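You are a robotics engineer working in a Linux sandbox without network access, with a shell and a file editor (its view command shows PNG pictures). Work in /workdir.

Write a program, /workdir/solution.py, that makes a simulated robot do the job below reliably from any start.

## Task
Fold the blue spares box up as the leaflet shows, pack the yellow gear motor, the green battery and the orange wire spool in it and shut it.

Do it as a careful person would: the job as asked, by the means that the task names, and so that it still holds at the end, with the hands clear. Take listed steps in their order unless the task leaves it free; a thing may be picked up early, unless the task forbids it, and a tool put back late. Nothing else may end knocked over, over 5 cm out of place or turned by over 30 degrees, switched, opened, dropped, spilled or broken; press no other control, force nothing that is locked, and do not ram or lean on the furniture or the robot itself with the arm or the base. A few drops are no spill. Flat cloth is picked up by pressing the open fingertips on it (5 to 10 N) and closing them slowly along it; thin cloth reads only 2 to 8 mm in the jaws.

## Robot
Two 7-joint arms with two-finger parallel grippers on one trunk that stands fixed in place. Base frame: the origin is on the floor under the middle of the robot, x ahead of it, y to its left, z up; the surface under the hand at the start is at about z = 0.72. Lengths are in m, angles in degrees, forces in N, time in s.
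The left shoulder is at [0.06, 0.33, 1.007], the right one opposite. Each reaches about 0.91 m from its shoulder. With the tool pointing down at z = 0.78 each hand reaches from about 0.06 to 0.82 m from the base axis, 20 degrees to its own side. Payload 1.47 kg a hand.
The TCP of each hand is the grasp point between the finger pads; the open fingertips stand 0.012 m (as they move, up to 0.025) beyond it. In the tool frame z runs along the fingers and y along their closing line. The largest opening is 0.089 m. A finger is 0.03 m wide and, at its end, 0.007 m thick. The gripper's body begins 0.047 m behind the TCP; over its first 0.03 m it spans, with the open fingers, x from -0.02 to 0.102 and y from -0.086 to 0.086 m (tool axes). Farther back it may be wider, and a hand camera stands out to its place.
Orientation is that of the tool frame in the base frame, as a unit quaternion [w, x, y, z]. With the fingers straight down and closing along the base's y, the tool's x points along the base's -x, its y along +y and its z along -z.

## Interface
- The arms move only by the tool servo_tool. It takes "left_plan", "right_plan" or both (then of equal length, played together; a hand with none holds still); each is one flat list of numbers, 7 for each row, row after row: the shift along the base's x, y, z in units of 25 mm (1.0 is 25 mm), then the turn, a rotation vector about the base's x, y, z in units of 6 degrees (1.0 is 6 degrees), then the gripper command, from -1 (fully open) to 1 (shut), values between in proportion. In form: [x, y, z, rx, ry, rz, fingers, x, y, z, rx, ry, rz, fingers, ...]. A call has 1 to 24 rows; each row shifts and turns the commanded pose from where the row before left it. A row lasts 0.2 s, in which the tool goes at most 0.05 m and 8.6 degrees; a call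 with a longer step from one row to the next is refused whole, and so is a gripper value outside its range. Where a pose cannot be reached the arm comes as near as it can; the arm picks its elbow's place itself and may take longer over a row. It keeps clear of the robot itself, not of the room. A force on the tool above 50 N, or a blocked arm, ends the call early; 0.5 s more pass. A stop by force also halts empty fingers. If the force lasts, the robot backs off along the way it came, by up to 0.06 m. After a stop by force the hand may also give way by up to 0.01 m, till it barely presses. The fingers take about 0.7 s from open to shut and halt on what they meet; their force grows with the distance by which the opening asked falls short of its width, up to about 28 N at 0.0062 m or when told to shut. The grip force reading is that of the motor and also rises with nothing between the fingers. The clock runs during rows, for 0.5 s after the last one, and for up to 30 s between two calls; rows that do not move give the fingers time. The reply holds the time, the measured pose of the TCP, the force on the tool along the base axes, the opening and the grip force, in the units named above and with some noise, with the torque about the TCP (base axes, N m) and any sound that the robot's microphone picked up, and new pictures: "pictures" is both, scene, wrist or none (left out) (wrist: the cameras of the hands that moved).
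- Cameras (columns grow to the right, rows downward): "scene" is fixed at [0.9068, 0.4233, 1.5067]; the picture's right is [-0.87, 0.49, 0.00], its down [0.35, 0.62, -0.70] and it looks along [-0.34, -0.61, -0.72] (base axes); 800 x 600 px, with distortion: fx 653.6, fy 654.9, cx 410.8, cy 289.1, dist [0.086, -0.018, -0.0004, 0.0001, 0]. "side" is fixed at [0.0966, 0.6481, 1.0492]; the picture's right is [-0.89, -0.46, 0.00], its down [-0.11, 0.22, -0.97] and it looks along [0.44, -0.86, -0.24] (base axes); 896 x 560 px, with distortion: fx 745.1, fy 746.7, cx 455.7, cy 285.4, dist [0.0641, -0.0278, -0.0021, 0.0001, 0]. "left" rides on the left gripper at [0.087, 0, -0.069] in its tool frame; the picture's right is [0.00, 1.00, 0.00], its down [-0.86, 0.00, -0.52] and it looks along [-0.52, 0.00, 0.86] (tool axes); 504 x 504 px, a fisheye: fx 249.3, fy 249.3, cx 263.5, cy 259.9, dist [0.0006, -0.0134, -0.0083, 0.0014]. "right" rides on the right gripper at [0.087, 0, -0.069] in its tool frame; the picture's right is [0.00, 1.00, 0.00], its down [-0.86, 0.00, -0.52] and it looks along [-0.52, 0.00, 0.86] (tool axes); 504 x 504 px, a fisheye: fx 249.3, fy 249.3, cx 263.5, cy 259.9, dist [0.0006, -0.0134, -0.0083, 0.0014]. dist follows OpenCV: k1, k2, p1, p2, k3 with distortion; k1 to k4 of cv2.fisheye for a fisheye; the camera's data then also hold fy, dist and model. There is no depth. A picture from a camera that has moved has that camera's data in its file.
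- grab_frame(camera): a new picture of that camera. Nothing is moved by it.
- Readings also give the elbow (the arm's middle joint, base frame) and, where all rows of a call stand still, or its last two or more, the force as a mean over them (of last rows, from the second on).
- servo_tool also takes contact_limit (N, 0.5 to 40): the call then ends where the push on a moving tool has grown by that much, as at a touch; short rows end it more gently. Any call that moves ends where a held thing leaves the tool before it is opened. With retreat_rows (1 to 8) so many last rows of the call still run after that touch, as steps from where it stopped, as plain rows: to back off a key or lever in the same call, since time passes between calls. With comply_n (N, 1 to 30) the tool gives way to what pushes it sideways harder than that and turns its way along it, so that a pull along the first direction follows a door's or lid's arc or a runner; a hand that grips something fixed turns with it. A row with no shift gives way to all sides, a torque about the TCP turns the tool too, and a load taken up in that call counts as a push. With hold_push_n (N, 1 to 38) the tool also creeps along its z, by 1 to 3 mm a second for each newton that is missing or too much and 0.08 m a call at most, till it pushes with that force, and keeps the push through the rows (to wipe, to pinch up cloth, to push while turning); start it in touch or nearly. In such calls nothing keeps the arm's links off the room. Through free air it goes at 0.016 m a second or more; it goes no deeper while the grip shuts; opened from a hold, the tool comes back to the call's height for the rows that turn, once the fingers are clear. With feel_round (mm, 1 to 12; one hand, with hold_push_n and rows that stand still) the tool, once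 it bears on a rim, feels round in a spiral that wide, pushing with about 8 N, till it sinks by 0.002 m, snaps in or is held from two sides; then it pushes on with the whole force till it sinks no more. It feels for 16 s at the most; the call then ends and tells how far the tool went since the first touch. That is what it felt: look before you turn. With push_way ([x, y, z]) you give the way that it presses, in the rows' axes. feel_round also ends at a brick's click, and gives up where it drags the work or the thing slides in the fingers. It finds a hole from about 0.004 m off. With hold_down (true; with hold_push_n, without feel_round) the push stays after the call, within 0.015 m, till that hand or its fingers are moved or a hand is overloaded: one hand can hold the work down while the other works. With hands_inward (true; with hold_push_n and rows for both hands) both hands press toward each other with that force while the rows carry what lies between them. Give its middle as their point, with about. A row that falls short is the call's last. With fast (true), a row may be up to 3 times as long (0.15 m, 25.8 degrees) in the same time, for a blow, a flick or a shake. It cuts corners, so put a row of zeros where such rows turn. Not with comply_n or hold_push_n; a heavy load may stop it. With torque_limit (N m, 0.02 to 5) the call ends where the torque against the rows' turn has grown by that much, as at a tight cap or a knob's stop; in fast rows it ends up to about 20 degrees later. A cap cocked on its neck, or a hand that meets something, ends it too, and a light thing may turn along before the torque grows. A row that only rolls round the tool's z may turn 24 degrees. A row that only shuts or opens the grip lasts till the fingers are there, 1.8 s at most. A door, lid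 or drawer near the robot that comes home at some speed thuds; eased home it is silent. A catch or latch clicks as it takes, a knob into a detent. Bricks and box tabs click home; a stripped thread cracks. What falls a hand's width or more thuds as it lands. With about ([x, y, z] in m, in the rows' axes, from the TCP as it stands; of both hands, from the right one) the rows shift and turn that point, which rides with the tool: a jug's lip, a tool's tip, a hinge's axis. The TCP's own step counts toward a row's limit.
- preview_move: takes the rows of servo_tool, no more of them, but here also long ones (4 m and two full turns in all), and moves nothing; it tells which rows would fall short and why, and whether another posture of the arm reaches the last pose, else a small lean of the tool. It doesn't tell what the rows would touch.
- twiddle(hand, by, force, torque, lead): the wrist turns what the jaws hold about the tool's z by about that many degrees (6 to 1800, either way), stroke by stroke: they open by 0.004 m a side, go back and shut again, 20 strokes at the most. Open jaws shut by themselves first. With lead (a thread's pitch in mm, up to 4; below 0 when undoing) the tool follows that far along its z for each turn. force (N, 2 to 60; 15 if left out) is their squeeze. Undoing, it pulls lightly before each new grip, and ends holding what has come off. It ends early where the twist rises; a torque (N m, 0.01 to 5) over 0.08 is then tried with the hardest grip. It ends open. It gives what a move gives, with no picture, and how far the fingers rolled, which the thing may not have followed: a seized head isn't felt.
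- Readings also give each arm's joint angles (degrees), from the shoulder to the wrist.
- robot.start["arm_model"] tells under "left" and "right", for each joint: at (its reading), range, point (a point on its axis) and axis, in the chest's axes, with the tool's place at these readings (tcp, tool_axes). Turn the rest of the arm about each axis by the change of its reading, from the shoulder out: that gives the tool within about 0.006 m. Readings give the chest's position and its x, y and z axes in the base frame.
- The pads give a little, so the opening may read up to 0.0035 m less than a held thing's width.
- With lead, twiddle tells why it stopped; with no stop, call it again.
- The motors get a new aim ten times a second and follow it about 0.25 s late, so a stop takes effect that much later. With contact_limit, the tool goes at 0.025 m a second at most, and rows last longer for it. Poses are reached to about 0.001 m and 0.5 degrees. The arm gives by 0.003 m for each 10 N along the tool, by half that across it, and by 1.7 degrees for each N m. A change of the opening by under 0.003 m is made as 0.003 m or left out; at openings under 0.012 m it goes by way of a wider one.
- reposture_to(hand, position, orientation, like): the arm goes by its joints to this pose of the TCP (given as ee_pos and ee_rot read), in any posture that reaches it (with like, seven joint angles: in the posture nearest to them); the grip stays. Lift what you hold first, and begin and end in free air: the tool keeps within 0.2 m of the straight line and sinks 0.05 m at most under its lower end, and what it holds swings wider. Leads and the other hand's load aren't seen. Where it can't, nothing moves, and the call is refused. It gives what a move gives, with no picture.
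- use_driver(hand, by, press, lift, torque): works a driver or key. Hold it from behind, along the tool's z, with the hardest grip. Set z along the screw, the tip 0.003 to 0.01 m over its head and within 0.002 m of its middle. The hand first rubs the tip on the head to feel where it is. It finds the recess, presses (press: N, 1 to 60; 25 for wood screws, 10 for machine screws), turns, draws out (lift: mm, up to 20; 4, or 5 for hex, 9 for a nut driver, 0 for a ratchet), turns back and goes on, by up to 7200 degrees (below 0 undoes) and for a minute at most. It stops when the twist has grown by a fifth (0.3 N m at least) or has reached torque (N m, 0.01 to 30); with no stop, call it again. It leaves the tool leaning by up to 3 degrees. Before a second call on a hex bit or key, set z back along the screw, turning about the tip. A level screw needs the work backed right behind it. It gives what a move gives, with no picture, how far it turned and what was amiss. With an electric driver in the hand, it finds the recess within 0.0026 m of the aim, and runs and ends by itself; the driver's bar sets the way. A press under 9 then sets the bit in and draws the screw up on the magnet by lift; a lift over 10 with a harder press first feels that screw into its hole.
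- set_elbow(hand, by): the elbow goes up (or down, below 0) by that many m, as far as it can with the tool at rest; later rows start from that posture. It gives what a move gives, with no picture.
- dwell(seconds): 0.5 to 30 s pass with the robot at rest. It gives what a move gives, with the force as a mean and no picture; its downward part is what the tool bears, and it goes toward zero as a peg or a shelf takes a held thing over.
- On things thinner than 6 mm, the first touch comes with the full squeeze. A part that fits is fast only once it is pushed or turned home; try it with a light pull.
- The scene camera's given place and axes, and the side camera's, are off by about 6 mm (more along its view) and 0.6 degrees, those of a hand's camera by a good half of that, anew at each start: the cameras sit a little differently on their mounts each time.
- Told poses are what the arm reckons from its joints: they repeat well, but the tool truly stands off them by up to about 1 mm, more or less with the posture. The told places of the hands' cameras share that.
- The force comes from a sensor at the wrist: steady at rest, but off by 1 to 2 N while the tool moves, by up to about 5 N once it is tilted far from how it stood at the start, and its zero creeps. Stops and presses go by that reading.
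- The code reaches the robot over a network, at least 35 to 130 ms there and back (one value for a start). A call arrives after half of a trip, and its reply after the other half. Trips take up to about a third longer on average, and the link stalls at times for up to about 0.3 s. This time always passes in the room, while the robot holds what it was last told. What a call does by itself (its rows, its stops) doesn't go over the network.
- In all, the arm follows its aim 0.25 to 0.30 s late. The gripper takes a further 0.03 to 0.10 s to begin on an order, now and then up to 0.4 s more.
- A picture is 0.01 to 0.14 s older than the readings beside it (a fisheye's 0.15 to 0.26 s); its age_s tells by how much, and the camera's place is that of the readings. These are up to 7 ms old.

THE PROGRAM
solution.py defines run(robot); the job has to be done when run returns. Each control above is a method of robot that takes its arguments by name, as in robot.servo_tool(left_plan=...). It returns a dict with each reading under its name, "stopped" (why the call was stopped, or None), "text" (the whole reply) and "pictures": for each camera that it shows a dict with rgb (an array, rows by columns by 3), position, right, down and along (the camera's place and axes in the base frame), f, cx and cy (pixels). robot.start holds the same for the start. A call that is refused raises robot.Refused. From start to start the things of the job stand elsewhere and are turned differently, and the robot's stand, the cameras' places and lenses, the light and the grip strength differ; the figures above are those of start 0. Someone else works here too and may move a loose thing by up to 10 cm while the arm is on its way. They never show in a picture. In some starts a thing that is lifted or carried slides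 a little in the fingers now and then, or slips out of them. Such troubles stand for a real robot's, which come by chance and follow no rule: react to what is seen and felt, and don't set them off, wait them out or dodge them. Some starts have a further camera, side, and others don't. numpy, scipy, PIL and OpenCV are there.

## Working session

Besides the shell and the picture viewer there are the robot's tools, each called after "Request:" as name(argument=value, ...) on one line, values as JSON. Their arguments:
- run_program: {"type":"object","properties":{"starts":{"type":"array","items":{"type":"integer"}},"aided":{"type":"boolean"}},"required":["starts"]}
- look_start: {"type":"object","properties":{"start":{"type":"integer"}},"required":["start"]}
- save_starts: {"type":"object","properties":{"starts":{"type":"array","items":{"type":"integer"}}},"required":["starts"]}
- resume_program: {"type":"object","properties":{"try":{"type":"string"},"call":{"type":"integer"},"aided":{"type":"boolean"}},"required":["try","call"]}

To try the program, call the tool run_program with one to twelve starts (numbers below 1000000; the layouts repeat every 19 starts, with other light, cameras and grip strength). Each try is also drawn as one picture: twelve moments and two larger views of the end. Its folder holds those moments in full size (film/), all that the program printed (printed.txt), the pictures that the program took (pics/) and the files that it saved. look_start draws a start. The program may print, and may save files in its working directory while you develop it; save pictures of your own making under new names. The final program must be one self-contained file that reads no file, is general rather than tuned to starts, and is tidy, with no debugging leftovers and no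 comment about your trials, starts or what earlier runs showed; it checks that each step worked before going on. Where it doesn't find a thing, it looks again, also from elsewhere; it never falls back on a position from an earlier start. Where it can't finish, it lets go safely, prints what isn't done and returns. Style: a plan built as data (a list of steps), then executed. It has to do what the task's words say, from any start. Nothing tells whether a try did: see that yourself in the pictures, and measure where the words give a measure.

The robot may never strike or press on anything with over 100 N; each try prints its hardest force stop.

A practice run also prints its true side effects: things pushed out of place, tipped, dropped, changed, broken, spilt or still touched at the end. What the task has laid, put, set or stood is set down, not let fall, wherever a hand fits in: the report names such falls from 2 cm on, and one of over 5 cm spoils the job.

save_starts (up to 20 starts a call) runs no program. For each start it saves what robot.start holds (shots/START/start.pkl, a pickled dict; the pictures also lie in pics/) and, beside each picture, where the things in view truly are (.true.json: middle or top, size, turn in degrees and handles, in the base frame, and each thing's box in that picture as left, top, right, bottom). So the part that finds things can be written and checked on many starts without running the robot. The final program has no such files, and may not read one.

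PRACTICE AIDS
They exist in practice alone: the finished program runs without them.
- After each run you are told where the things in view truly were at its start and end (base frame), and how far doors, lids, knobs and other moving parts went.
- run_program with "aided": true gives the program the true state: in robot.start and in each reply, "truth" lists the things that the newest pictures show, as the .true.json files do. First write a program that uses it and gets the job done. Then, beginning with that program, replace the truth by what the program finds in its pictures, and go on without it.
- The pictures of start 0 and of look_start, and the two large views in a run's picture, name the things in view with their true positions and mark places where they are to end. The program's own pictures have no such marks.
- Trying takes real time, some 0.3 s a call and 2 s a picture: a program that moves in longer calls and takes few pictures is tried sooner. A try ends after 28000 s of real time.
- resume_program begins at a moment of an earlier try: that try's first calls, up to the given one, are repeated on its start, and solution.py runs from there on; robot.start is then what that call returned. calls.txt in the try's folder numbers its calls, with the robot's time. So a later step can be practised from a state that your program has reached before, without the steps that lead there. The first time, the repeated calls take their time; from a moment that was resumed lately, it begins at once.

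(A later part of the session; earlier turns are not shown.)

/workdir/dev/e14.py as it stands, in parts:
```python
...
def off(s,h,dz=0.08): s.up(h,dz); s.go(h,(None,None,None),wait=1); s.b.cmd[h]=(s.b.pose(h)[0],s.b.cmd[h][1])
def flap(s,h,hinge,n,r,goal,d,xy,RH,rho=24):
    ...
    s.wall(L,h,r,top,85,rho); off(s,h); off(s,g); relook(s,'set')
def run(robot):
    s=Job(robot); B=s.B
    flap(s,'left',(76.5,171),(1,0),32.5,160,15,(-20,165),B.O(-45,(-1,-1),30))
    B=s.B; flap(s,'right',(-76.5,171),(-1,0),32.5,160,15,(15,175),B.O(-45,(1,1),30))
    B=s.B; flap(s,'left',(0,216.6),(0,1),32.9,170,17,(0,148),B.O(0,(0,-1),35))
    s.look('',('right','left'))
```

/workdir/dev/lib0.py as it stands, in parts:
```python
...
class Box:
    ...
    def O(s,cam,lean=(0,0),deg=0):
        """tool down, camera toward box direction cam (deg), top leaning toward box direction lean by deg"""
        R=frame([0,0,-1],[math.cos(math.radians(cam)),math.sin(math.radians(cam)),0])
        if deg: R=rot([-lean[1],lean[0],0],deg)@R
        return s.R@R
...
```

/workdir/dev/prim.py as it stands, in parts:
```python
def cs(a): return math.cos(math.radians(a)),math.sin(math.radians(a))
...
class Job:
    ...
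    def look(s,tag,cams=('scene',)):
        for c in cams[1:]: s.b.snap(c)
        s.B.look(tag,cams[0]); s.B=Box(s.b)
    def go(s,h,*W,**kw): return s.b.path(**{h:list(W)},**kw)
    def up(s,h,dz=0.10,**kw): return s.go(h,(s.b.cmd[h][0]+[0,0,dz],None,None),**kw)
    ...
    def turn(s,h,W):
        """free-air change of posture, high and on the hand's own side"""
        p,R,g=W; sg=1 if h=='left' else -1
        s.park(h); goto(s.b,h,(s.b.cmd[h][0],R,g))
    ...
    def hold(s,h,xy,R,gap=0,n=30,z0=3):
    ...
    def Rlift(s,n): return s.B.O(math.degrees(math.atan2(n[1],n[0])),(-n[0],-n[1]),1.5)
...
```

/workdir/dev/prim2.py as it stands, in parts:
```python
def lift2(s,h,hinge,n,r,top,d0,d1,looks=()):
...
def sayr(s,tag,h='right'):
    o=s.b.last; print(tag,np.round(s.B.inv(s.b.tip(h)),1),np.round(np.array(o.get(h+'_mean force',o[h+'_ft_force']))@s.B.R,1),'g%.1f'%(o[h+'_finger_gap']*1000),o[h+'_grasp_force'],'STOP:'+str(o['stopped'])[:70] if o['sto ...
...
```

Request:
resume_program(try="runs/029_start11", call=226, aided=true)

```text
start 11: the program ran to its end; ended at 666 s after 133 calls; force stops 0; side effects: none; picture: runs/030_start11/film.png
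truly, at the start (base frame, m): blue spares box middle [0.48, -0.029, 0.721], turned -16.0 degrees; yellow gear motor middle [0.617, -0.308, 0.735], turned 180.0 degrees; blue spares box inside top [0.481, -0.027, 0.723], turned -16.0 degrees; green battery middle [0.531, -0.306, 0.733], turned 90.0 degrees; orange wire spool middle [0.444, -0.305, 0.738], turned 90.0 degrees; blue spares box back wall middle [0.503, 0.051, 0.721], turned to -0.0 degrees (shut 90.0, open 0.0); blue spares box left back ear middle [0.404, 0.077, 0.721], turned to 0.0 degrees (shut 90.0, open 0.0); blue spares box left side middle [0.382, -0.001, 0.721], turned to 0.0 degrees (shut 90.0, open 0.0); blue spares box lid middle [0.523, 0.125, 0.721], turned to -0.0 degrees (shut 90.0, open 0.0); blue spares box front wall middle [0.458, -0.108, 0.721], turned to -0.0 degrees (shut 90.0, open 0.0); blue spares box left lid wing middle [0.435, 0.152, 0.721], turned to 0.0 degrees (shut 90.0, open 0.0); blue spares box right back ear middle [0.6, 0.022, 0.721], turned to 0.0 degrees (shut 90.0, open 0.0); blue spares box right side middle [0.579, -0.056, 0.721], turned to 0.0 degrees (shut 90.0, open 0.0); blue spares box left front ear middle [0.359, -0.082, 0.721], turned to -0.0 degrees (shut 90.0, open 0.0); blue spares box wall top middle [0.452, -0.131, 0.721], turned to -0.0 degrees (shut 90.0, open 0.0); blue spares box right lid wing middle [0.613, 0.102, 0.721], turned to 0.0 degrees (shut 90.0, open 0.0)
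truly, at the end (base frame, m): blue spares box middle [0.475, -0.04, 0.722], turned -15.0 degrees; yellow gear motor middle [0.617, -0.308, 0.735], turned 180.0 degrees; blue spares box inside top [0.475, -0.038, 0.723], turned -15.0 degrees; green battery middle [0.531, -0.306, 0.733], turned 90.0 degrees; orange wire spool middle [0.444, -0.305, 0.738], turned 90.0 degrees; blue spares box lid middle [0.515, 0.114, 0.722], turned to 0.1 degrees (shut 90.0, open 0.0); blue spares box back wall middle [0.496, 0.04, 0.722], turned to -0.1 degrees (shut 90.0, open 0.0); blue spares box left lid wing middle [0.443, 0.136, 0.736], turned to 96.1 degrees (shut 90.0, open 0.0); blue spares box lid flap middle [0.529, 0.165, 0.737], turned to 102.4 degrees (shut 90.0, open 0.0); blue spares box right lid wing middle [0.588, 0.098, 0.736], turned to 97.6 degrees (shut 90.0, open 0.0); blue spares box left back ear middle [0.435, 0.038, 0.741], turned to 73.0 degrees (shut 90.0, open 0.0); blue spares box right back ear middle [0.547, 0.003, 0.742], turned to 86.8 degrees (shut 90.0, open 0.0); blue spares box left side middle [0.397, -0.019, 0.742], turned to 91.5 degrees (shut 90.0, open 0.0); blue spares box right side middle [0.554, -0.061, 0.742], turned to 88.9 degrees (shut 90.0, open 0.0); blue spares box wall top middle [0.46, -0.096, 0.763], turned to 88.3 degrees (shut 90.0, open 0.0); blue spares box inner wall middle [0.461, -0.093, 0.743], turned to 90.7 degrees (shut 90.0, open 0.0)
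truly, parts that move: blue spares box back wall turns from 90 (shut) to 0 (open) degrees: -0 at the start, -0.2 to 1.8 on the way, -0.1 at the end; blue spares box left back ear turns from 90 (shut) to 0 (open) degrees: 0 at the start, 0 to 90.3 on the way, 73 at the end; blue spares box left side turns from 90 (shut) to 0 (open) degrees: 0 at the start, 0 to 92.4 on the way, 91.5 at the end; blue spares box lid turns from 90 (shut) to 0 (open) degrees: -0 at the start, -0.2 to 0.2 on the way, 0.1 at the end; blue spares box front wall turns from 90 (shut) to 0 (open) degrees: -0 at the start, -0 to 91.5 on the way, 89.3 at the end; blue spares box left lid wing turns from 90 (shut) to 0 (open) degrees: 0 at the start, 0 to 161.5 on the way, 96.1 at the end; blue spares box right back ear turns from 90 (shut) to 0 (open) degrees: 0 at the start, 0 to 87.1 on the way, 86.8 at the end; blue spares box right side turns from 90 (shut) to 0 (open) degrees: 0 at the start, 0 to 89 on the way, 88.9 at the end
regrip -1.5
 [ 66.8 170.4  11. ] [ 1.7 -0.6  2. ] g0.0 22.2 
over 166.1 161.9 [-0.1, 0.1, 0.4, 164.1, 0.2] [-0.  1.  2.]
set [0.0, -0.0, 0.7, 97.7, 0.4] [-2. -6.  1.]
regrip -0.6
 [-68.4 172.1  10.9] [-2.2 -0.5  2.1] g0.0 22.4 
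over 165.5 161.6 [-0.1, 0.0, 161.5, 97.7, 0.4] [1. 0. 2.]
set [-0.1, 0.1, 96.2, 97.7, 0.4] [1. 0. 2.]
regrip -4.7
 [  1.  202.6   7.2] [0.4 2.1 2.4] g0.0 21.9 
over 174.0 170.7 [-0.2, 0.2, 96.1, 97.6, 172.0] [ 0. -1.  2.]
set [-0.1, 0.1, 96.1, 97.6, 102.4] [-2. -6.  2.]
 [-0.1, 0.1, 96.1, 97.6, 102.4] [0. 0. 2.]
 [-0.1, 0.1, 96.1, 97.6, 102.4] [0. 0. 2.]
```

```bash
cd /workdir
python3 - <<'E'
s=open('/workdir/dev/e14.py').read()
i=s.index('def run(robot)')
open('/workdir/dev/prim2.py','a').write(s[:i])
E
tail -1 runs/030_start11/calls.txt
cat > dev/e15.py <<'E'
def run(robot):
    s=Job(robot); B=s.B; h='left'; RH=B.O(0,(0,-1),40)
    s.turn('right',(None,RH,1.0)); s.turn(h,(None,s.Rlift((0,1)),1.0))
    s.hold('right',(0,-56),RH,n=22,z0=44); sayr(s,'hold')
    L,c,at,F=lift2(s,h,(0,61.5),(0,1),156.6,58,7,4,(20,50))
    s.go(h,*[L(u,z) for u,z in ((70,130),(50,125),(25,123),(4,125))],step=0.006,wait=2); sayr(s,'up',h); s.look('')
    for a in (15,30,45,55,62,68,73,77,81,85,88,90,92):
        c,n=cs(a); o=s.go(h,L(-85*n+1.5*c,43.5+85*c+1.5*n),step=0.004,wait=2); sayr(s,a,h)
        if a in(30,55,68,77,85,92): s.look('')
    s.r.dwell(seconds=8)
    s.up(h,0.02); s.look('rel'); s.up(h,0.12); s.look('rel'); off(s,'right'); s.r.dwell(seconds=5); s.look('',('scene','side'))
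E
cat dev/lib0.py dev/prim.py dev/prim2.py dev/e15.py > solution.py
```

```text
359 665.9 s grab_frame
```

Request:
resume_program(try="runs/030_start11", call=357, aided=true)

```text
start 11: the program ran to its end; ended at 785 s after 80 calls; force stops 0; side effects: none; picture: runs/031_start11/film.png
truly, at the start (base frame, m): blue spares box middle [0.48, -0.029, 0.721], turned -16.0 degrees; yellow gear motor middle [0.617, -0.308, 0.735], turned 180.0 degrees; blue spares box inside top [0.481, -0.027, 0.723], turned -16.0 degrees; green battery middle [0.531, -0.306, 0.733], turned 90.0 degrees; orange wire spool middle [0.444, -0.305, 0.738], turned 90.0 degrees; blue spares box back wall middle [0.503, 0.051, 0.721], turned to -0.0 degrees (shut 90.0, open 0.0); blue spares box left back ear middle [0.404, 0.077, 0.721], turned to 0.0 degrees (shut 90.0, open 0.0); blue spares box left side middle [0.382, -0.001, 0.721], turned to 0.0 degrees (shut 90.0, open 0.0); blue spares box lid middle [0.523, 0.125, 0.721], turned to -0.0 degrees (shut 90.0, open 0.0); blue spares box front wall middle [0.458, -0.108, 0.721], turned to -0.0 degrees (shut 90.0, open 0.0); blue spares box left lid wing middle [0.435, 0.152, 0.721], turned to 0.0 degrees (shut 90.0, open 0.0); blue spares box right back ear middle [0.6, 0.022, 0.721], turned to 0.0 degrees (shut 90.0, open 0.0); blue spares box right side middle [0.579, -0.056, 0.721], turned to 0.0 degrees (shut 90.0, open 0.0); blue spares box left front ear middle [0.359, -0.082, 0.721], turned to -0.0 degrees (shut 90.0, open 0.0); blue spares box wall top middle [0.452, -0.131, 0.721], turned to -0.0 degrees (shut 90.0, open 0.0); blue spares box right lid wing middle [0.613, 0.102, 0.721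], turned to 0.0 degrees (shut 90.0, open 0.0)
truly, at the end (base frame, m): blue spares box middle [0.475, -0.041, 0.722], turned -15.0 degrees; yellow gear motor middle [0.617, -0.308, 0.735], turned 180.0 degrees; blue spares box inside top [0.475, -0.039, 0.723], turned -15.0 degrees; green battery middle [0.531, -0.306, 0.733], turned 90.0 degrees; orange wire spool middle [0.444, -0.305, 0.738], turned 90.0 degrees; blue spares box wall top middle [0.46, -0.098, 0.763], turned to 88.3 degrees (shut 90.0, open 0.0); blue spares box front wall middle [0.459, -0.101, 0.742], turned to 89.2 degrees (shut 90.0, open 0.0); blue spares box inner wall middle [0.461, -0.094, 0.743], turned to 90.7 degrees (shut 90.0, open 0.0); blue spares box left side middle [0.395, -0.02, 0.742], turned to 89.2 degrees (shut 90.0, open 0.0); blue spares box right side middle [0.554, -0.062, 0.742], turned to 89.0 degrees (shut 90.0, open 0.0); blue spares box right back ear middle [0.546, 0.002, 0.743], turned to 86.7 degrees (shut 90.0, open 0.0); blue spares box left back ear middle [0.434, 0.036, 0.743], turned to 74.9 degrees (shut 90.0, open 0.0); blue spares box back wall middle [0.496, 0.039, 0.722], turned to -0.9 degrees (shut 90.0, open 0.0); blue spares box right lid wing middle [0.585, 0.084, 0.761], turned to 97.5 degrees (shut 90.0, open 0.0); blue spares box left lid wing middle [0.44, 0.122, 0.761], turned to 96.0 degrees (shut 90.0, open 0.0); blue spares box lid middle [0.514, 0.107, 0.746], turned to 26.8 degrees (shut 90.0, open 0.0)
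truly, parts that move: blue spares box back wall turns from 90 (shut) to 0 (open) degrees: -0 at the start, -0.9 to 12 on the way, -0.9 at the end; blue spares box left back ear turns from 90 (shut) to 0 (open) degrees: 0 at the start, 0 to 74.9 on the way, 74.9 at the end; blue spares box left side turns from 90 (shut) to 0 (open) degrees: 0 at the start, 0 to 91.8 on the way, 89.2 at the end; blue spares box lid turns from 90 (shut) to 0 (open) degrees: -0 at the start, -0 to 62.3 on the way, 26.8 at the end; blue spares box front wall turns from 90 (shut) to 0 (open) degrees: -0 at the start, -0 to 90.6 on the way, 89.2 at the end; blue spares box left lid wing turns from 90 (shut) to 0 (open) degrees: 0 at the start, 0 to 161.5 on the way, 96 at the end; blue spares box right back ear turns from 90 (shut) to 0 (open) degrees: 0 at the start, 0 to 86.9 on the way, 86.7 at the end; blue spares box right side turns from 90 (shut) to 0 (open) degrees: 0 at the start, 0 to 89 on the way, 89 at the end
hold [  0.4 -55.8  45. ] [ 1.1 -0.9 21.4] g0.0 22.3 
a22 [4.8, 12.5, 96.1, 97.6, 102.4] [ 0. -1.  3.]
a52 [4.8, 51.7, 96.1, 97.6, 102.4] [ 0. -1.  2.]
up [  0.4  81.  125.3] [-0.1  0.  -0.1] g0.0 22.6 
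 [-0.8, 26.8, 96.1, 97.6, 102.3] [ 0. -1.  2.]
15 [ -0.2  55.8 126. ] [-0.1 -0.2 -0.1] g0.0 23.1 
30 [ -0.6  35.9 117.5] [-0.1  0.  -0.1] g0.0 22.7 
 [-0.8, 26.8, 96.1, 97.6, 102.3] [ 0. -1.  2.]
45 [ -0.   17.6 104.6] [-0.1  0.   0. ] g0.0 22.7 
55 [-0.1  8.5 93. ] [ 0.  -0.1 -0.1] g0.0 22.6 
 [-0.8, 26.8, 96.1, 97.6, 102.3] [ 0. -1.  2.]
62 [-0.2  2.5 84.4] [-0.1 -0.1 -0. ] g0.0 23.0 
68 [-0.3 -1.2 76.1] [-0.1  0.  -0. ] g0.0 23.1 
 [-0.8, 26.8, 96.1, 97.6, 102.3] [ 0. -1.  2.]
73 [ 0.  -4.2 69.3] [-0.  -0.1 -0.2] g0.0 22.4 
77 [ 0.4 -5.7 63.3] [-0.1  0.   0. ] g0.0 22.0 
 [-0.8, 26.8, 96.1, 97.6, 102.3] [ 0. -1.  2.]
81 [ 0.2 -6.8 57.7] [-0.2  0.1 -0.1] g0.0 22.5 
85 [-0.5 -8.2 51.6] [-0.1  0.1 -0.2] g0.0 23.2 
 [-0.8, 26.8, 96.1, 97.6, 102.3] [ 0. -1.  2.]
88 [ 0.1 -8.7 47.7] [ 0.1  0.  -0. ] g0.0 23.0 
90 [ 0.1 -8.7 44.2] [-0.1  0.1 -0.2] g0.0 22.9 
92 [-0.2 -8.6 41.3] [-0.2  0.1 -0.1] g0.0 22.7 
 [-0.8, 26.8, 96.0, 97.6, 102.3] [ 0. -1.  2.]
rel [-0.8, 26.8, 96.0, 97.5, 102.3] [ 0. -1.  2.]
rel [-0.8, 26.8, 96.0, 97.5, 102.3] [ 0. -1.  2.]
 [-0.9, 26.8, 96.0, 97.5, 102.3] [ 0. -1.  2.]
 [-0.9, 26.8, 96.0, 97.5, 102.3] [ 0. -1.  2.]
```

```bash
cd /workdir; ls; ls dev runs; wc -l dev/*.py
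```

```text
dev
last.sh
pics
runs
shots
solution.py
start0
tools_sum.py
dev:
cam.py
clear.py
crop.py
e1.py
e10.py
e11.py
e12.py
e13.py
e14.py
e15.py
e2.py
e3.py
e4.py
e5.py
e6.py
e7.py
e8.py
e9.py
lib0.py
prim.py
prim2.py

runs:
002_start0
003_start8
004_start8
005_start8
006_start8
007_start8
008_start8
009_start8
010_start8
011_start8
012_start11
013_start11
014_start11
015_start11
016_start11
017_start11
018_start11
019_start11
020_start11
021_start11
022_start11
023_start11
024_start11
025_start11
026_start11
027_start11
028_start11
029_start11
030_start11
031_start11
   27 dev/cam.py
   17 dev/clear.py
   13 dev/crop.py
   30 dev/e1.py
   17 dev/e10.py
   11 dev/e11.py
   15 dev/e12.py
   22 dev/e13.py
   23 dev/e14.py
   11 dev/e15.py
   36 dev/e2.py
   28 dev/e3.py
   16 dev/e4.py
    3 dev/e5.py
   36 dev/e6.py
   10 dev/e7.py
   16 dev/e8.py
   50 dev/e9.py
  136 dev/lib0.py
  112 dev/prim.py
   87 dev/prim2.py
  716 total
```

```bash
cd /workdir; cat dev/lib0.py dev/prim.py
```

```text
import numpy as np, cv2, math
from scipy.spatial.transform import Rotation as Rot
H=('left','right')
def quat2R(q): return Rot.from_quat([q[1],q[2],q[3],q[0]]).as_matrix()
def R2quat(R):
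    q=Rot.from_matrix(R).as_quat(); return [float(q[3]),float(q[0]),float(q[1]),float(q[2])]
def rot(axis,deg):
    a=np.asarray(axis,float); return Rot.from_rotvec(a/np.linalg.norm(a)*np.radians(deg)).as_matrix()
def frame(z,x):
    z=np.asarray(z,float); z=z/np.linalg.norm(z); x=np.asarray(x,float); x=x-z*(x@z); x/=np.linalg.norm(x)
    return np.stack([x,np.cross(z,x),z],1)
def tipz(gap):
    s=np.clip((gap/2+0.026-0.035)/0.055,-1,1); return 0.055*math.sqrt(1-s*s)-0.030
def gcmd(gap): return float(np.clip(1-2*gap/0.0888,-1,1))
class Bot:
    def __init__(s,robot):
        s.r=robot; s.truth={}; s.take(robot.start); s.cmd={h:s.pose(h) for h in H}; s.g={h:(1.0 if s.last[h+'_finger_gap']<0.004 else gcmd(s.last[h+'_finger_gap'])) for h in H}
    def take(s,o):
        s.last=o
        t=o.get('truth')
        if t:
            for x in (t['things'] if isinstance(t,dict) else t): s.truth[x['name'].replace('blue spares box ','')]=x
        return o
    def pose(s,h): return np.array(s.last[h+'_ee_pos']),quat2R(s.last[h+'_ee_rot'])
    def tip(s,h):
        p,R=s.pose(h); return p+R[:,2]*tipz(s.last[h+'_finger_gap'])
    def F(s,h): return np.array(s.last[h+'_ft_force'])
    def path(s,step=0.03,turn=7.0,wait=0,**kw):
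        """kw: left=[(p,R,g)...], right=[...] waypoints of the TCP; other keywords go to servo_tool"""
        W={h:kw.pop(h) for h in H if h in kw}; n=max(len(w) for w in W.values())
        rows={h:[] for h in W}; poses={h:[] for h in W}; cur={h:s.cmd[h] for h in W}; g=dict(s.g)
        for i in range(n):
            seg={}; m=1
            for h,w in W.items():
                p,R,gg=w[min(i,len(w)-1)]; p=cur[h][0] if p is None else np.asarray(p,float); R=cur[h][1] if R is None else R
                if gg is not None: g[h]=gg
                d=p-cur[h][0]; rv=Rot.from_matrix(R@cur[h][1].T).as_rotvec(); seg[h]=(d,rv,p,R)
                m=max(m,math.ceil(np.linalg.norm(d)/step-1e-6),math.ceil(np.degrees(np.linalg.norm(rv))/turn-1e-6))
            for h,(d,rv,p,R) in seg.items():
                for k in range(m):
                    rows[h].append([*(d/m/0.025),*(np.degrees(rv)/m/6),g[h]])
                    poses[h].append((cur[h][0]+d*(k+1)/m,Rot.from_rotvec(rv*(k+1)/m).as_matrix()@cur[h][1]))
                cur[h]=(p,R)
        for h in W:
            rows[h]+=[[0]*6+[g[h]]]*wait; poses[h]+=[cur[h]]*wait
        N=len(next(iter(rows.values())))
        for a in range(0,N,24):
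            k=dict(kw)
            if a+24<N: k.pop('pictures',None)
            o=s.take(s.r.servo_tool(**{h+'_plan':[float(v) for r in rows[h][a:a+24] for v in r] for h in W},**k))
            for h in W:
                j=min(a+24,N)-1; s.g[h]=rows[h][j][6]
                s.cmd[h]=s.pose(h) if (o['stopped'] or 'hold_push_n' in kw or 'comply_n' in kw) else poses[h][j]
            if o['stopped']: break
        return o
    def say(s,tag=''):
        o=s.last
        print(tag,'t=%.1f'%o['time_s'],*['%s tip%s F%s gap%.1f'%(h[0].upper(),np.round(s.tip(h)*1000,1),o[h+'_ft_force'],o[h+'_finger_gap']*1000) for h in H],'STOP:'+str(o['stopped']) if o['stopped'] else '')
    def snap(s,cam='scene'):
        return s.take({**s.last,**s.r.grab_frame(camera=cam)})
    def ang(s): return {k:v['now'] for k,v in s.truth.items() if 'now' in v and abs(v['now'])>0.5}
np.set_printoptions(suppress=True,linewidth=200)
class Box:
    def __init__(s,b,pose=None):
        s.b=b
        if pose is None:
            t=b.truth['blue spares box']; pose=(*t['centre'][:2],t['yaw'])
        s.c=np.array([pose[0],pose[1],0.7202]); s.R=rot([0,0,1],pose[2])
    def P(s,*p): return s.c+s.R@(np.array(p,float)/1000)
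    def inv(s,P): return (np.asarray(P)-s.c)@s.R*1000
    def O(s,cam,lean=(0,0),deg=0):
        """tool down, camera toward box direction cam (deg), top leaning toward box direction lean by deg"""
        R=frame([0,0,-1],[math.cos(math.radians(cam)),math.sin(math.radians(cam)),0])
        if deg: R=rot([-lean[1],lean[0],0],deg)@R
        return s.R@R
    def W(s,tip,R,gap=0.0,off=(0,0,0)):
        """waypoint putting the tool point (tip centre + off, mm) at the box point tip"""
        g=gap/1000
        return (s.P(*tip)-R@(np.array(off,float)/1000+[0,0,tipz(g)]),R,gcmd(g))
    def say(s,tag=''):
        o=s.b.last
        print(tag,*['%s%s F%s g%.0f'%(h[0].upper(),np.round(s.inv(s.b.tip(h)),1),np.round(np.array(o.get(h+'_mean force',o[h+'_ft_force']))@s.R,1),o[h+'_finger_gap']*1000) for h in H],'STOP:'+str(o['stopped'])[:70] if o['stopped'] else '',*[l for l in o['text'].split('\n') if 'sound' in l or 'heard' in l or 'short' in l])
    def look(s,tag='',cam='scene'):
        s.b.snap(cam); t=s.b.truth['blue spares box']
        print(tag,'ANG',s.b.ang(),np.round(s.inv(t['centre'])),t['yaw'],t['tilt'])
SH={'left':np.array([.06,.33]),'right':np.array([.06,-.33])}
def split(R):
    z=R[:,2]; ax=np.cross([0,0,-1],z); n=np.linalg.norm(ax)
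    tv=ax/n*math.atan2(n,-z[2]) if n>1e-9 else np.zeros(3)
    x=Rot.from_rotvec(-tv).apply(R[:,0]); return tv,math.degrees(math.atan2(x[1],x[0]))
def join(tv,az): return Rot.from_rotvec(tv).as_matrix()@frame([0,0,-1],[math.cos(math.radians(az)),math.sin(math.radians(az)),0])
def wrap(a): return (a+180)%360-180
def fly(b,**kw):
    W={}
    for h in H:
        if h not in kw: continue
        p1,R1,g=kw.pop(h); p0,R0=b.cmd[h]; t0,a0=split(R0); t1,a1=split(R1)
        pa=lambda p:math.degrees(math.atan2(p[1]-SH[h][1],p[0]-SH[h][0]))
        j7=b.last[h+'_joint angles'][6]*(1 if h=='left' else -1); r0=wrap(a0-pa(p0))
        if abs(r0)>120 and r0*j7<0: r0+=360*np.sign(j7)
        a1=a0+wrap(a1-pa(p1))-r0+pa(p1)-pa(p0)
        W[h]=(p0,p1,t0,t1,a0,a1,g)
    n=max(1,*[max(math.ceil(np.linalg.norm(w[1]-w[0])/0.035),math.ceil((abs(w[5]-w[4])+np.degrees(np.linalg.norm(w[3]-w[2])))/8)) for w in W.values()])
    return b.path(step=0.05,turn=8.5,**{h:[(p0+(p1-p0)*k/n,join(t0+(t1-t0)*k/n,a0+(a1-a0)*k/n),g) for k in range(1,n+1)] for h,(p0,p1,t0,t1,a0,a1,g) in W.items()},**kw)
class Arm:
    def __init__(s,start,h):
        m=start['arm_model'][h]; s.h=h; s.q0=np.array(m['at']); s.lim=np.array(m['range'])
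        A=np.array(start['chest axes']).T; c=np.array(start['chest position'])
        s.pts=np.array(m['point'])@A.T+c; s.ax=np.array(m['axis'])@A.T; s.ax/=np.linalg.norm(s.ax,axis=1)[:,None]
        s.p0=A@m['tcp']+c; s.R0=A@Rot.from_matrix(np.array(m['tool_axes']).T).as_matrix()
    def fk(s,q):
        R=np.eye(3); t=np.zeros(3); P=[]; A=[]
        for c,Q,a in zip(s.pts,Rot.from_rotvec(s.ax*np.radians(q-s.q0)[:,None]).as_matrix(),s.ax):
            P.append(R@c+t); A.append(R@a); t=t+R@(c-Q@c); R=R@Q
        return R@s.p0+t,R@s.R0,np.array(P),np.array(A)
    def seed(s,p,R):
        pa=math.degrees(math.atan2(p[1]-SH[s.h][1],p[0]-SH[s.h][0]))
        return np.array([pa*np.sign(s.ax[0][2]),20 if s.h=='left' else 20,0,100,0,60,-np.sign(s.ax[0][2])*wrap(split(R)[1]-pa)],float)
    def ik(s,p,R,q=None,pull=0.3):
        q=s.seed(p,R) if q is None else np.array(q,float)
        for it in range(80):
            pp,RR,P,A=s.fk(q); e=np.r_[p-pp,0.3*Rot.from_matrix(R@RR.T).as_rotvec()]
            J=np.r_[np.cross(A,pp-P).T,0.3*A.T]; Ji=J.T@np.linalg.inv(J@J.T+2e-4*np.eye(6))
            g=np.zeros(7); g[2]=-math.radians(q[2])*pull*(it<60)
            d=np.degrees(Ji@e+(np.eye(7)-Ji@J)@g); d*=min(1,20/(abs(d).max()+1e-9))
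            q=np.clip(q+d,s.lim[:,0]+3,s.lim[:,1]-3)
            if abs(d).max()<0.02: break
        return q,np.linalg.norm(e)
def goto(b,h,W):
    if not hasattr(b,'arm'): b.arm={k:Arm(b.r.start if 'arm_model' in b.r.start else MODEL,k) for k in H}
    p,R,g=W; q,e=b.arm[h].ik(p,R)
    if e>0.002: print('IK err',h,e,np.round(q))
    o=b.take(b.r.reposture_to(hand=h,position=[float(v) for v in p],orientation=R2quat(R),like=[float(v) for v in q])); b.cmd[h]=(p,R)
    if o['stopped'] or np.abs(q-o[h+'_joint angles']).max()>15: print('goto',h,o['stopped'],np.round(q),o[h+'_joint angles'])
    return o
MODEL={'arm_model': {'left': {'at': [5.89, 13.49, 17.26, 102.58, -4.4, 64.55, -155.39], 'range': [[-175.0, 175.0], [-116.0, 118.0], [-175.0, 175.0], [-3.0, 181.0], [-175.0, 175.0], [-95.0, 178.0], [-175.0, 175.0]], 'point': [[0.06, 0.33, 0.0], [0.06, 0.33, 0.0], [0.128, 0.323, 0.2849], [0.1749, 0.3025, 0.2732], [0.4888, 0.1653, 0.196], [0.4888, 0.1653, 0.196], [0.5579, 0.1337, 0.099]], 'axis': [[0.0, 0.0, -1.0], [0.1027, 0.9947, 0.0], [-0.2321, 0.024, -0.9724], [0.385, 0.9203, -0.0692], [-0.8212, 0.3759, 0.4293], [0.4162, 0.9093, 0.0], [-0.0004, 0.0001, 1.0]], 'slides': [False, False, False, False, False, False, False], 'tcp': [0.558, 0.1337, -0.0508], 'tool_axes': [[-1.0, -0.0003, -0.0004], [-0.0003, 1.0, -0.0001], [0.0004, -0.0001, -1.0]]}, 'right': {'at': [-59.78, -37.49, 46.32, 130.43, 26.65, 78.76, 154.35], 'range': [[-175.0, 175.0], [-116.0, 118.0], [-175.0, 175.0], [-3.0, 181.0], [-175.0, 175.0], [-95.0, 178.0], [-175.0, 175.0]], 'point': [[0.06, -0.33, 0.0], [0.06, -0.33, 0.0], [-0.0298, -0.1759, 0.2325], [0.0175, -0.1817, 0.2546], [0.3476, -0.3015, 0.2558], [0.3476, -0.3015, 0.2558], [0.4162, -0.3344, 0.1589]], 'axis': [[0.0, 0.0, 1.0], [0.8641, 0.5033, 0.0], [-0.3063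, 0.5259, 0.7935], [0.3079, 0.8435, -0.4401], [0.8843, -0.4244, -0.1946], [0.4326, 0.9016, -0.0002], [0.0003, -0.0004, -1.0]], 'slides': [False, False, False, False, False, False, False], 'tcp': [0.4162, -0.3345, 0.0091], 'tool_axes': [[-1.0, -0.0002, -0.0003], [-0.0002, 1.0, -0.0004], [0.0003, -0.0004, -1.0]]}}, 'chest axes': [[1.0, 0.0004, 0.0], [-0.0004, 1.0, 0.0], [0.0, 0.0, 1.0]], 'chest position': [-0.0001, 0.0, 1.0071]}
def cs(a): return math.cos(math.radians(a)),math.sin(math.radians(a))
OTHER={'left':'right','right':'left'}
class Job:
    def __init__(s,robot):
        s.r=robot; s.b=Bot(robot)
        if 'blue spares box' not in s.b.truth: s.b.snap()
        s.B=Box(s.b)
    def look(s,tag,cams=('scene',)):
        for c in cams[1:]: s.b.snap(c)
        s.B.look(tag,cams[0]); s.B=Box(s.b)
    def go(s,h,*W,**kw): return s.b.path(**{h:list(W)},**kw)
    def up(s,h,dz=0.10,**kw): return s.go(h,(s.b.cmd[h][0]+[0,0,dz],None,None),**kw)
    def park(s,h,dy=190):
        sg=1 if h=='left' else -1
        p,R=s.b.cmd[h]; z=s.B.c[2]+0.19
        if p[2]<z: s.go(h,(np.r_[p[:2],z],None,None))
        q=s.B.P(0,sg*dy,190); s.go(h,(q,None,None))
    def turn(s,h,W):
        """free-air change of posture, high and on the hand's own side"""
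        p,R,g=W; sg=1 if h=='left' else -1
        s.park(h); goto(s.b,h,(s.b.cmd[h][0],R,g))
    def over(s,h,W,z=90):
        p,R,g=W; s.go(h,(p+[0,0,z/1000],R,g))
    def hold(s,h,xy,R,gap=0,n=30,z0=3):
        B=s.B; low=max((R@np.array([x,y*(gap/2+4),0]))[2]*-1 for x in(-15,15) for y in(-1,1))
        W=lambda z:B.W((*xy,z+low),R,gap)
        s.over(h,W(z0),75); s.go(h,W(z0+5),wait=2); f0=s.b.F(h)
        s.go(h,W(z0-5),step=0.002,contact_limit=3)
        for k in (0.4,0.75,1,1):
            f=s.b.F(h)-f0; p=s.b.cmd[h][0]+np.r_[f[:2],0]/1600*(k>0.4); keep=p[:2].copy()
            s.go(h,(p,None,None),wait=3,hold_push_n=n*k,hold_down=True,push_way=[0,0,-1])
            s.b.cmd[h]=(np.r_[keep,s.b.cmd[h][0][2]],R)
    def Rlift(s,n): return s.B.O(math.degrees(math.atan2(n[1],n[0])),(-n[0],-n[1]),1.5)
    def lift(s,h,hinge,n,r,top,d,use=1):
        """raise the flat panel's edge by friction and let go"""
        B=s.B; hinge=np.array(hinge,float); n=np.array(n,float); R=s.Rlift(n)
        L=lambda u,z:B.W((*(hinge+n*u),z),R,0,(-15,0,0))
        def at():
            p,Rm=s.b.pose(h); q=B.inv(p+Rm@[-0.015,0,tipz(0)]); return (q[:2]-hinge)@n,q[2]
        s.over(h,L(r+8,0),75); s.go(h,L(r+8,6),wait=2); f0=s.b.F(h)
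        def F():
            f=(np.array(s.b.last[h+'_mean force'])-f0)@B.R; return np.array([f[:2]@n,f[2]])
        s.go(h,L(r+8,-3),step=0.002,contact_limit=4); z=at()[1]; c=np.array([r+3,z]); log=['z%.1f'%z]
        for i in range(12):
            s.go(h,L(*c),step=0.003,wait=2); f=F(); log.append('%.1f,%.1f:%.1f,%.1f'%(*at(),*f))
            if f[0]>d-1.5: break
            c+=[-min(3.5,(d-f[0])/1.5),np.clip((f[1]-1.0)/3.5,-0.7,1)]
        u0,z=at(); log.append('|'); a=0
        for i in range(20):
            ax=np.array(cs(a)); c=c+np.array([-ax[1],ax[0]])*3.0-ax*np.clip((d-f@ax)/2.0,-1,2)
            s.go(h,L(*c),step=0.002,wait=2); f=F(); u,w=at(); a=math.degrees(math.atan2(w-z,u-u0+r)); log.append('%.1f,%.1f:%.1f,%.1f'%(u,w,*f))
            if np.hypot(*f)<2: print(*log); raise RuntimeError('slipped')
            if a>top: break
        s.r.dwell(seconds=2)
        s.go(h,L(r+10,z+r*cs(top)[1]),step=0.01); s.go(h,L(r+10,4),step=0.01)
        s.go(h,L(r-25,4),step=0.002,contact_limit=2.5); e=at()[0]; print('regrip',round(e-r*cs(top*0.42)[0],1))
        e-=r*cs(top*0.42)[0]+0.5
        return lambda u,z:L(u+e*use,z)
    def wall(s,L,h,r,a0,a1,rho=30):
        def W(a):
            c,n=cs(a)
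            return L(r*c+1.5*n-3*c,max(4,1.5+r*n-(r-rho))) if a<=90 else L(rho*c+1.5*n,1.5+rho*n-1.5*c)
        k=max(2,int(abs(a1-a0)/6)+1)
        s.go(h,*[W(a) for a in np.linspace(a0,a1,k)],wait=1)
    def side(s,sx,top=143):
        B=s.B
        RH=B.O(90-sx*-45,(-sx,1),30)
        s.turn('left',(None,RH,1.0)); s.turn('right',(None,s.Rlift((sx,0)),1.0))
        s.hold('left',(-sx*28,12),RH)
        L=s.lift('right',(sx*81.5,0),(sx,0),39.7,36,13)
        pass
        s.wall(L,'right',39.7,12,top); s.r.dwell(seconds=6); B.say('over'); s.look('over')
        s.wall(L,'right',39.7,top,75); s.up('right',0.08); s.up('left',0.08); s.look('side')
    def ear(s,h,sx,sy,top=138,rho=30):
        B=s.B; R=B.O(90*sy); Rb=B.R.T@R
        V=np.array([(x,y,0) for x in(-15,15) for y in(-7,7)]+[(x,y,0) for x in(-8,8) for y in(-12,12)],float)@Rb.T
        def W(a,off=0,z=9):
            c,n=cs(a); u=np.array([-sx*n,sy*c,0]); m=np.array([sx*c,sy*n,0])
            dd=-V@m; w=np.exp((dd-dd.max())/3); t=(w@V)/w.sum()
            return B.W(np.array([sx*83,sy*58.5,z])+u*(rho-t@u)+m*(1.5+dd.max()+off),R)
        s.over(h,W(-12,12),70); s.go(h,W(-12,12))
        s.go(h,*[W(a) for a in np.linspace(-12,top,20)],wait=1); s.r.dwell(seconds=5)
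        s.go(h,*[W(a) for a in np.linspace(top,70,9)],W(70,4,80))
    def ears(s,sy):
        B=s.B; h='right' if sy<0 else 'left'; g=OTHER[h]
        RH=B.O(-90*sy,(0,-sy),25)
        s.turn(g,(None,RH,1.0)); s.turn(h,(None,B.O(90*sy),1.0))
        s.hold(g,(0,-sy*32),RH)
        for sx in (1,-1): s.ear(h,sx,sy)
        s.up(g,0.08); s.look('ears')
    def front(s):
        B=s.B; RH=B.O(90,(0,1),30)
        s.turn('left',(None,RH,1.0)); s.turn('right',(None,s.Rlift((0,-1)),1.0))
        s.hold('left',(0,35),RH)
        L=s.lift('right',(0,-61.5),(0,-1),85.7,22,9,0); s.look('set')
        s.wall(L,'right',85.7,8,88,rho=66); s.r.dwell(seconds=4); B.say('up'); s.look('up')
        s.wall(L,'right',85.7,88,45,rho=66); s.go('right',L(85,70)); s.look('rel')
    def roll(s):
        B=s.B; R=B.O(0); G=36; h='right'
        W=lambda u,z,g=G:B.W((0,-61.5-u-g/2,z),R,g)
        s.turn(h,(None,R,gcmd(G/1000)))
        s.over(h,W(82,70),50); s.go(h,W(82,70)); s.go(h,W(50,74),W(8.5,77),step=0.008)
        for a in (20,40,60,75,90):
            c,n=cs(a); s.go(h,W(8.5*c-29*n,45+32*c),step=0.004,wait=2); B.say(f'r{a}')
            if a in(40,90): s.look('')
        for z in (38,30,22,18):
            s.go(h,W(-29,z),step=0.003,wait=2); B.say(f'z{z}')
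        s.look('down',('scene','side'))
        for g in (30,24,18,14,10,6):
            s.go(h,W(2-g,17,g),step=0.003,wait=3); B.say(f'g{g}')
            if g in(18,6): s.look('')
        s.go(h,W(-17,17,25),wait=3); s.up(h,0.1); s.up('left',0.1); s.look('done',('scene','side','right'))
```

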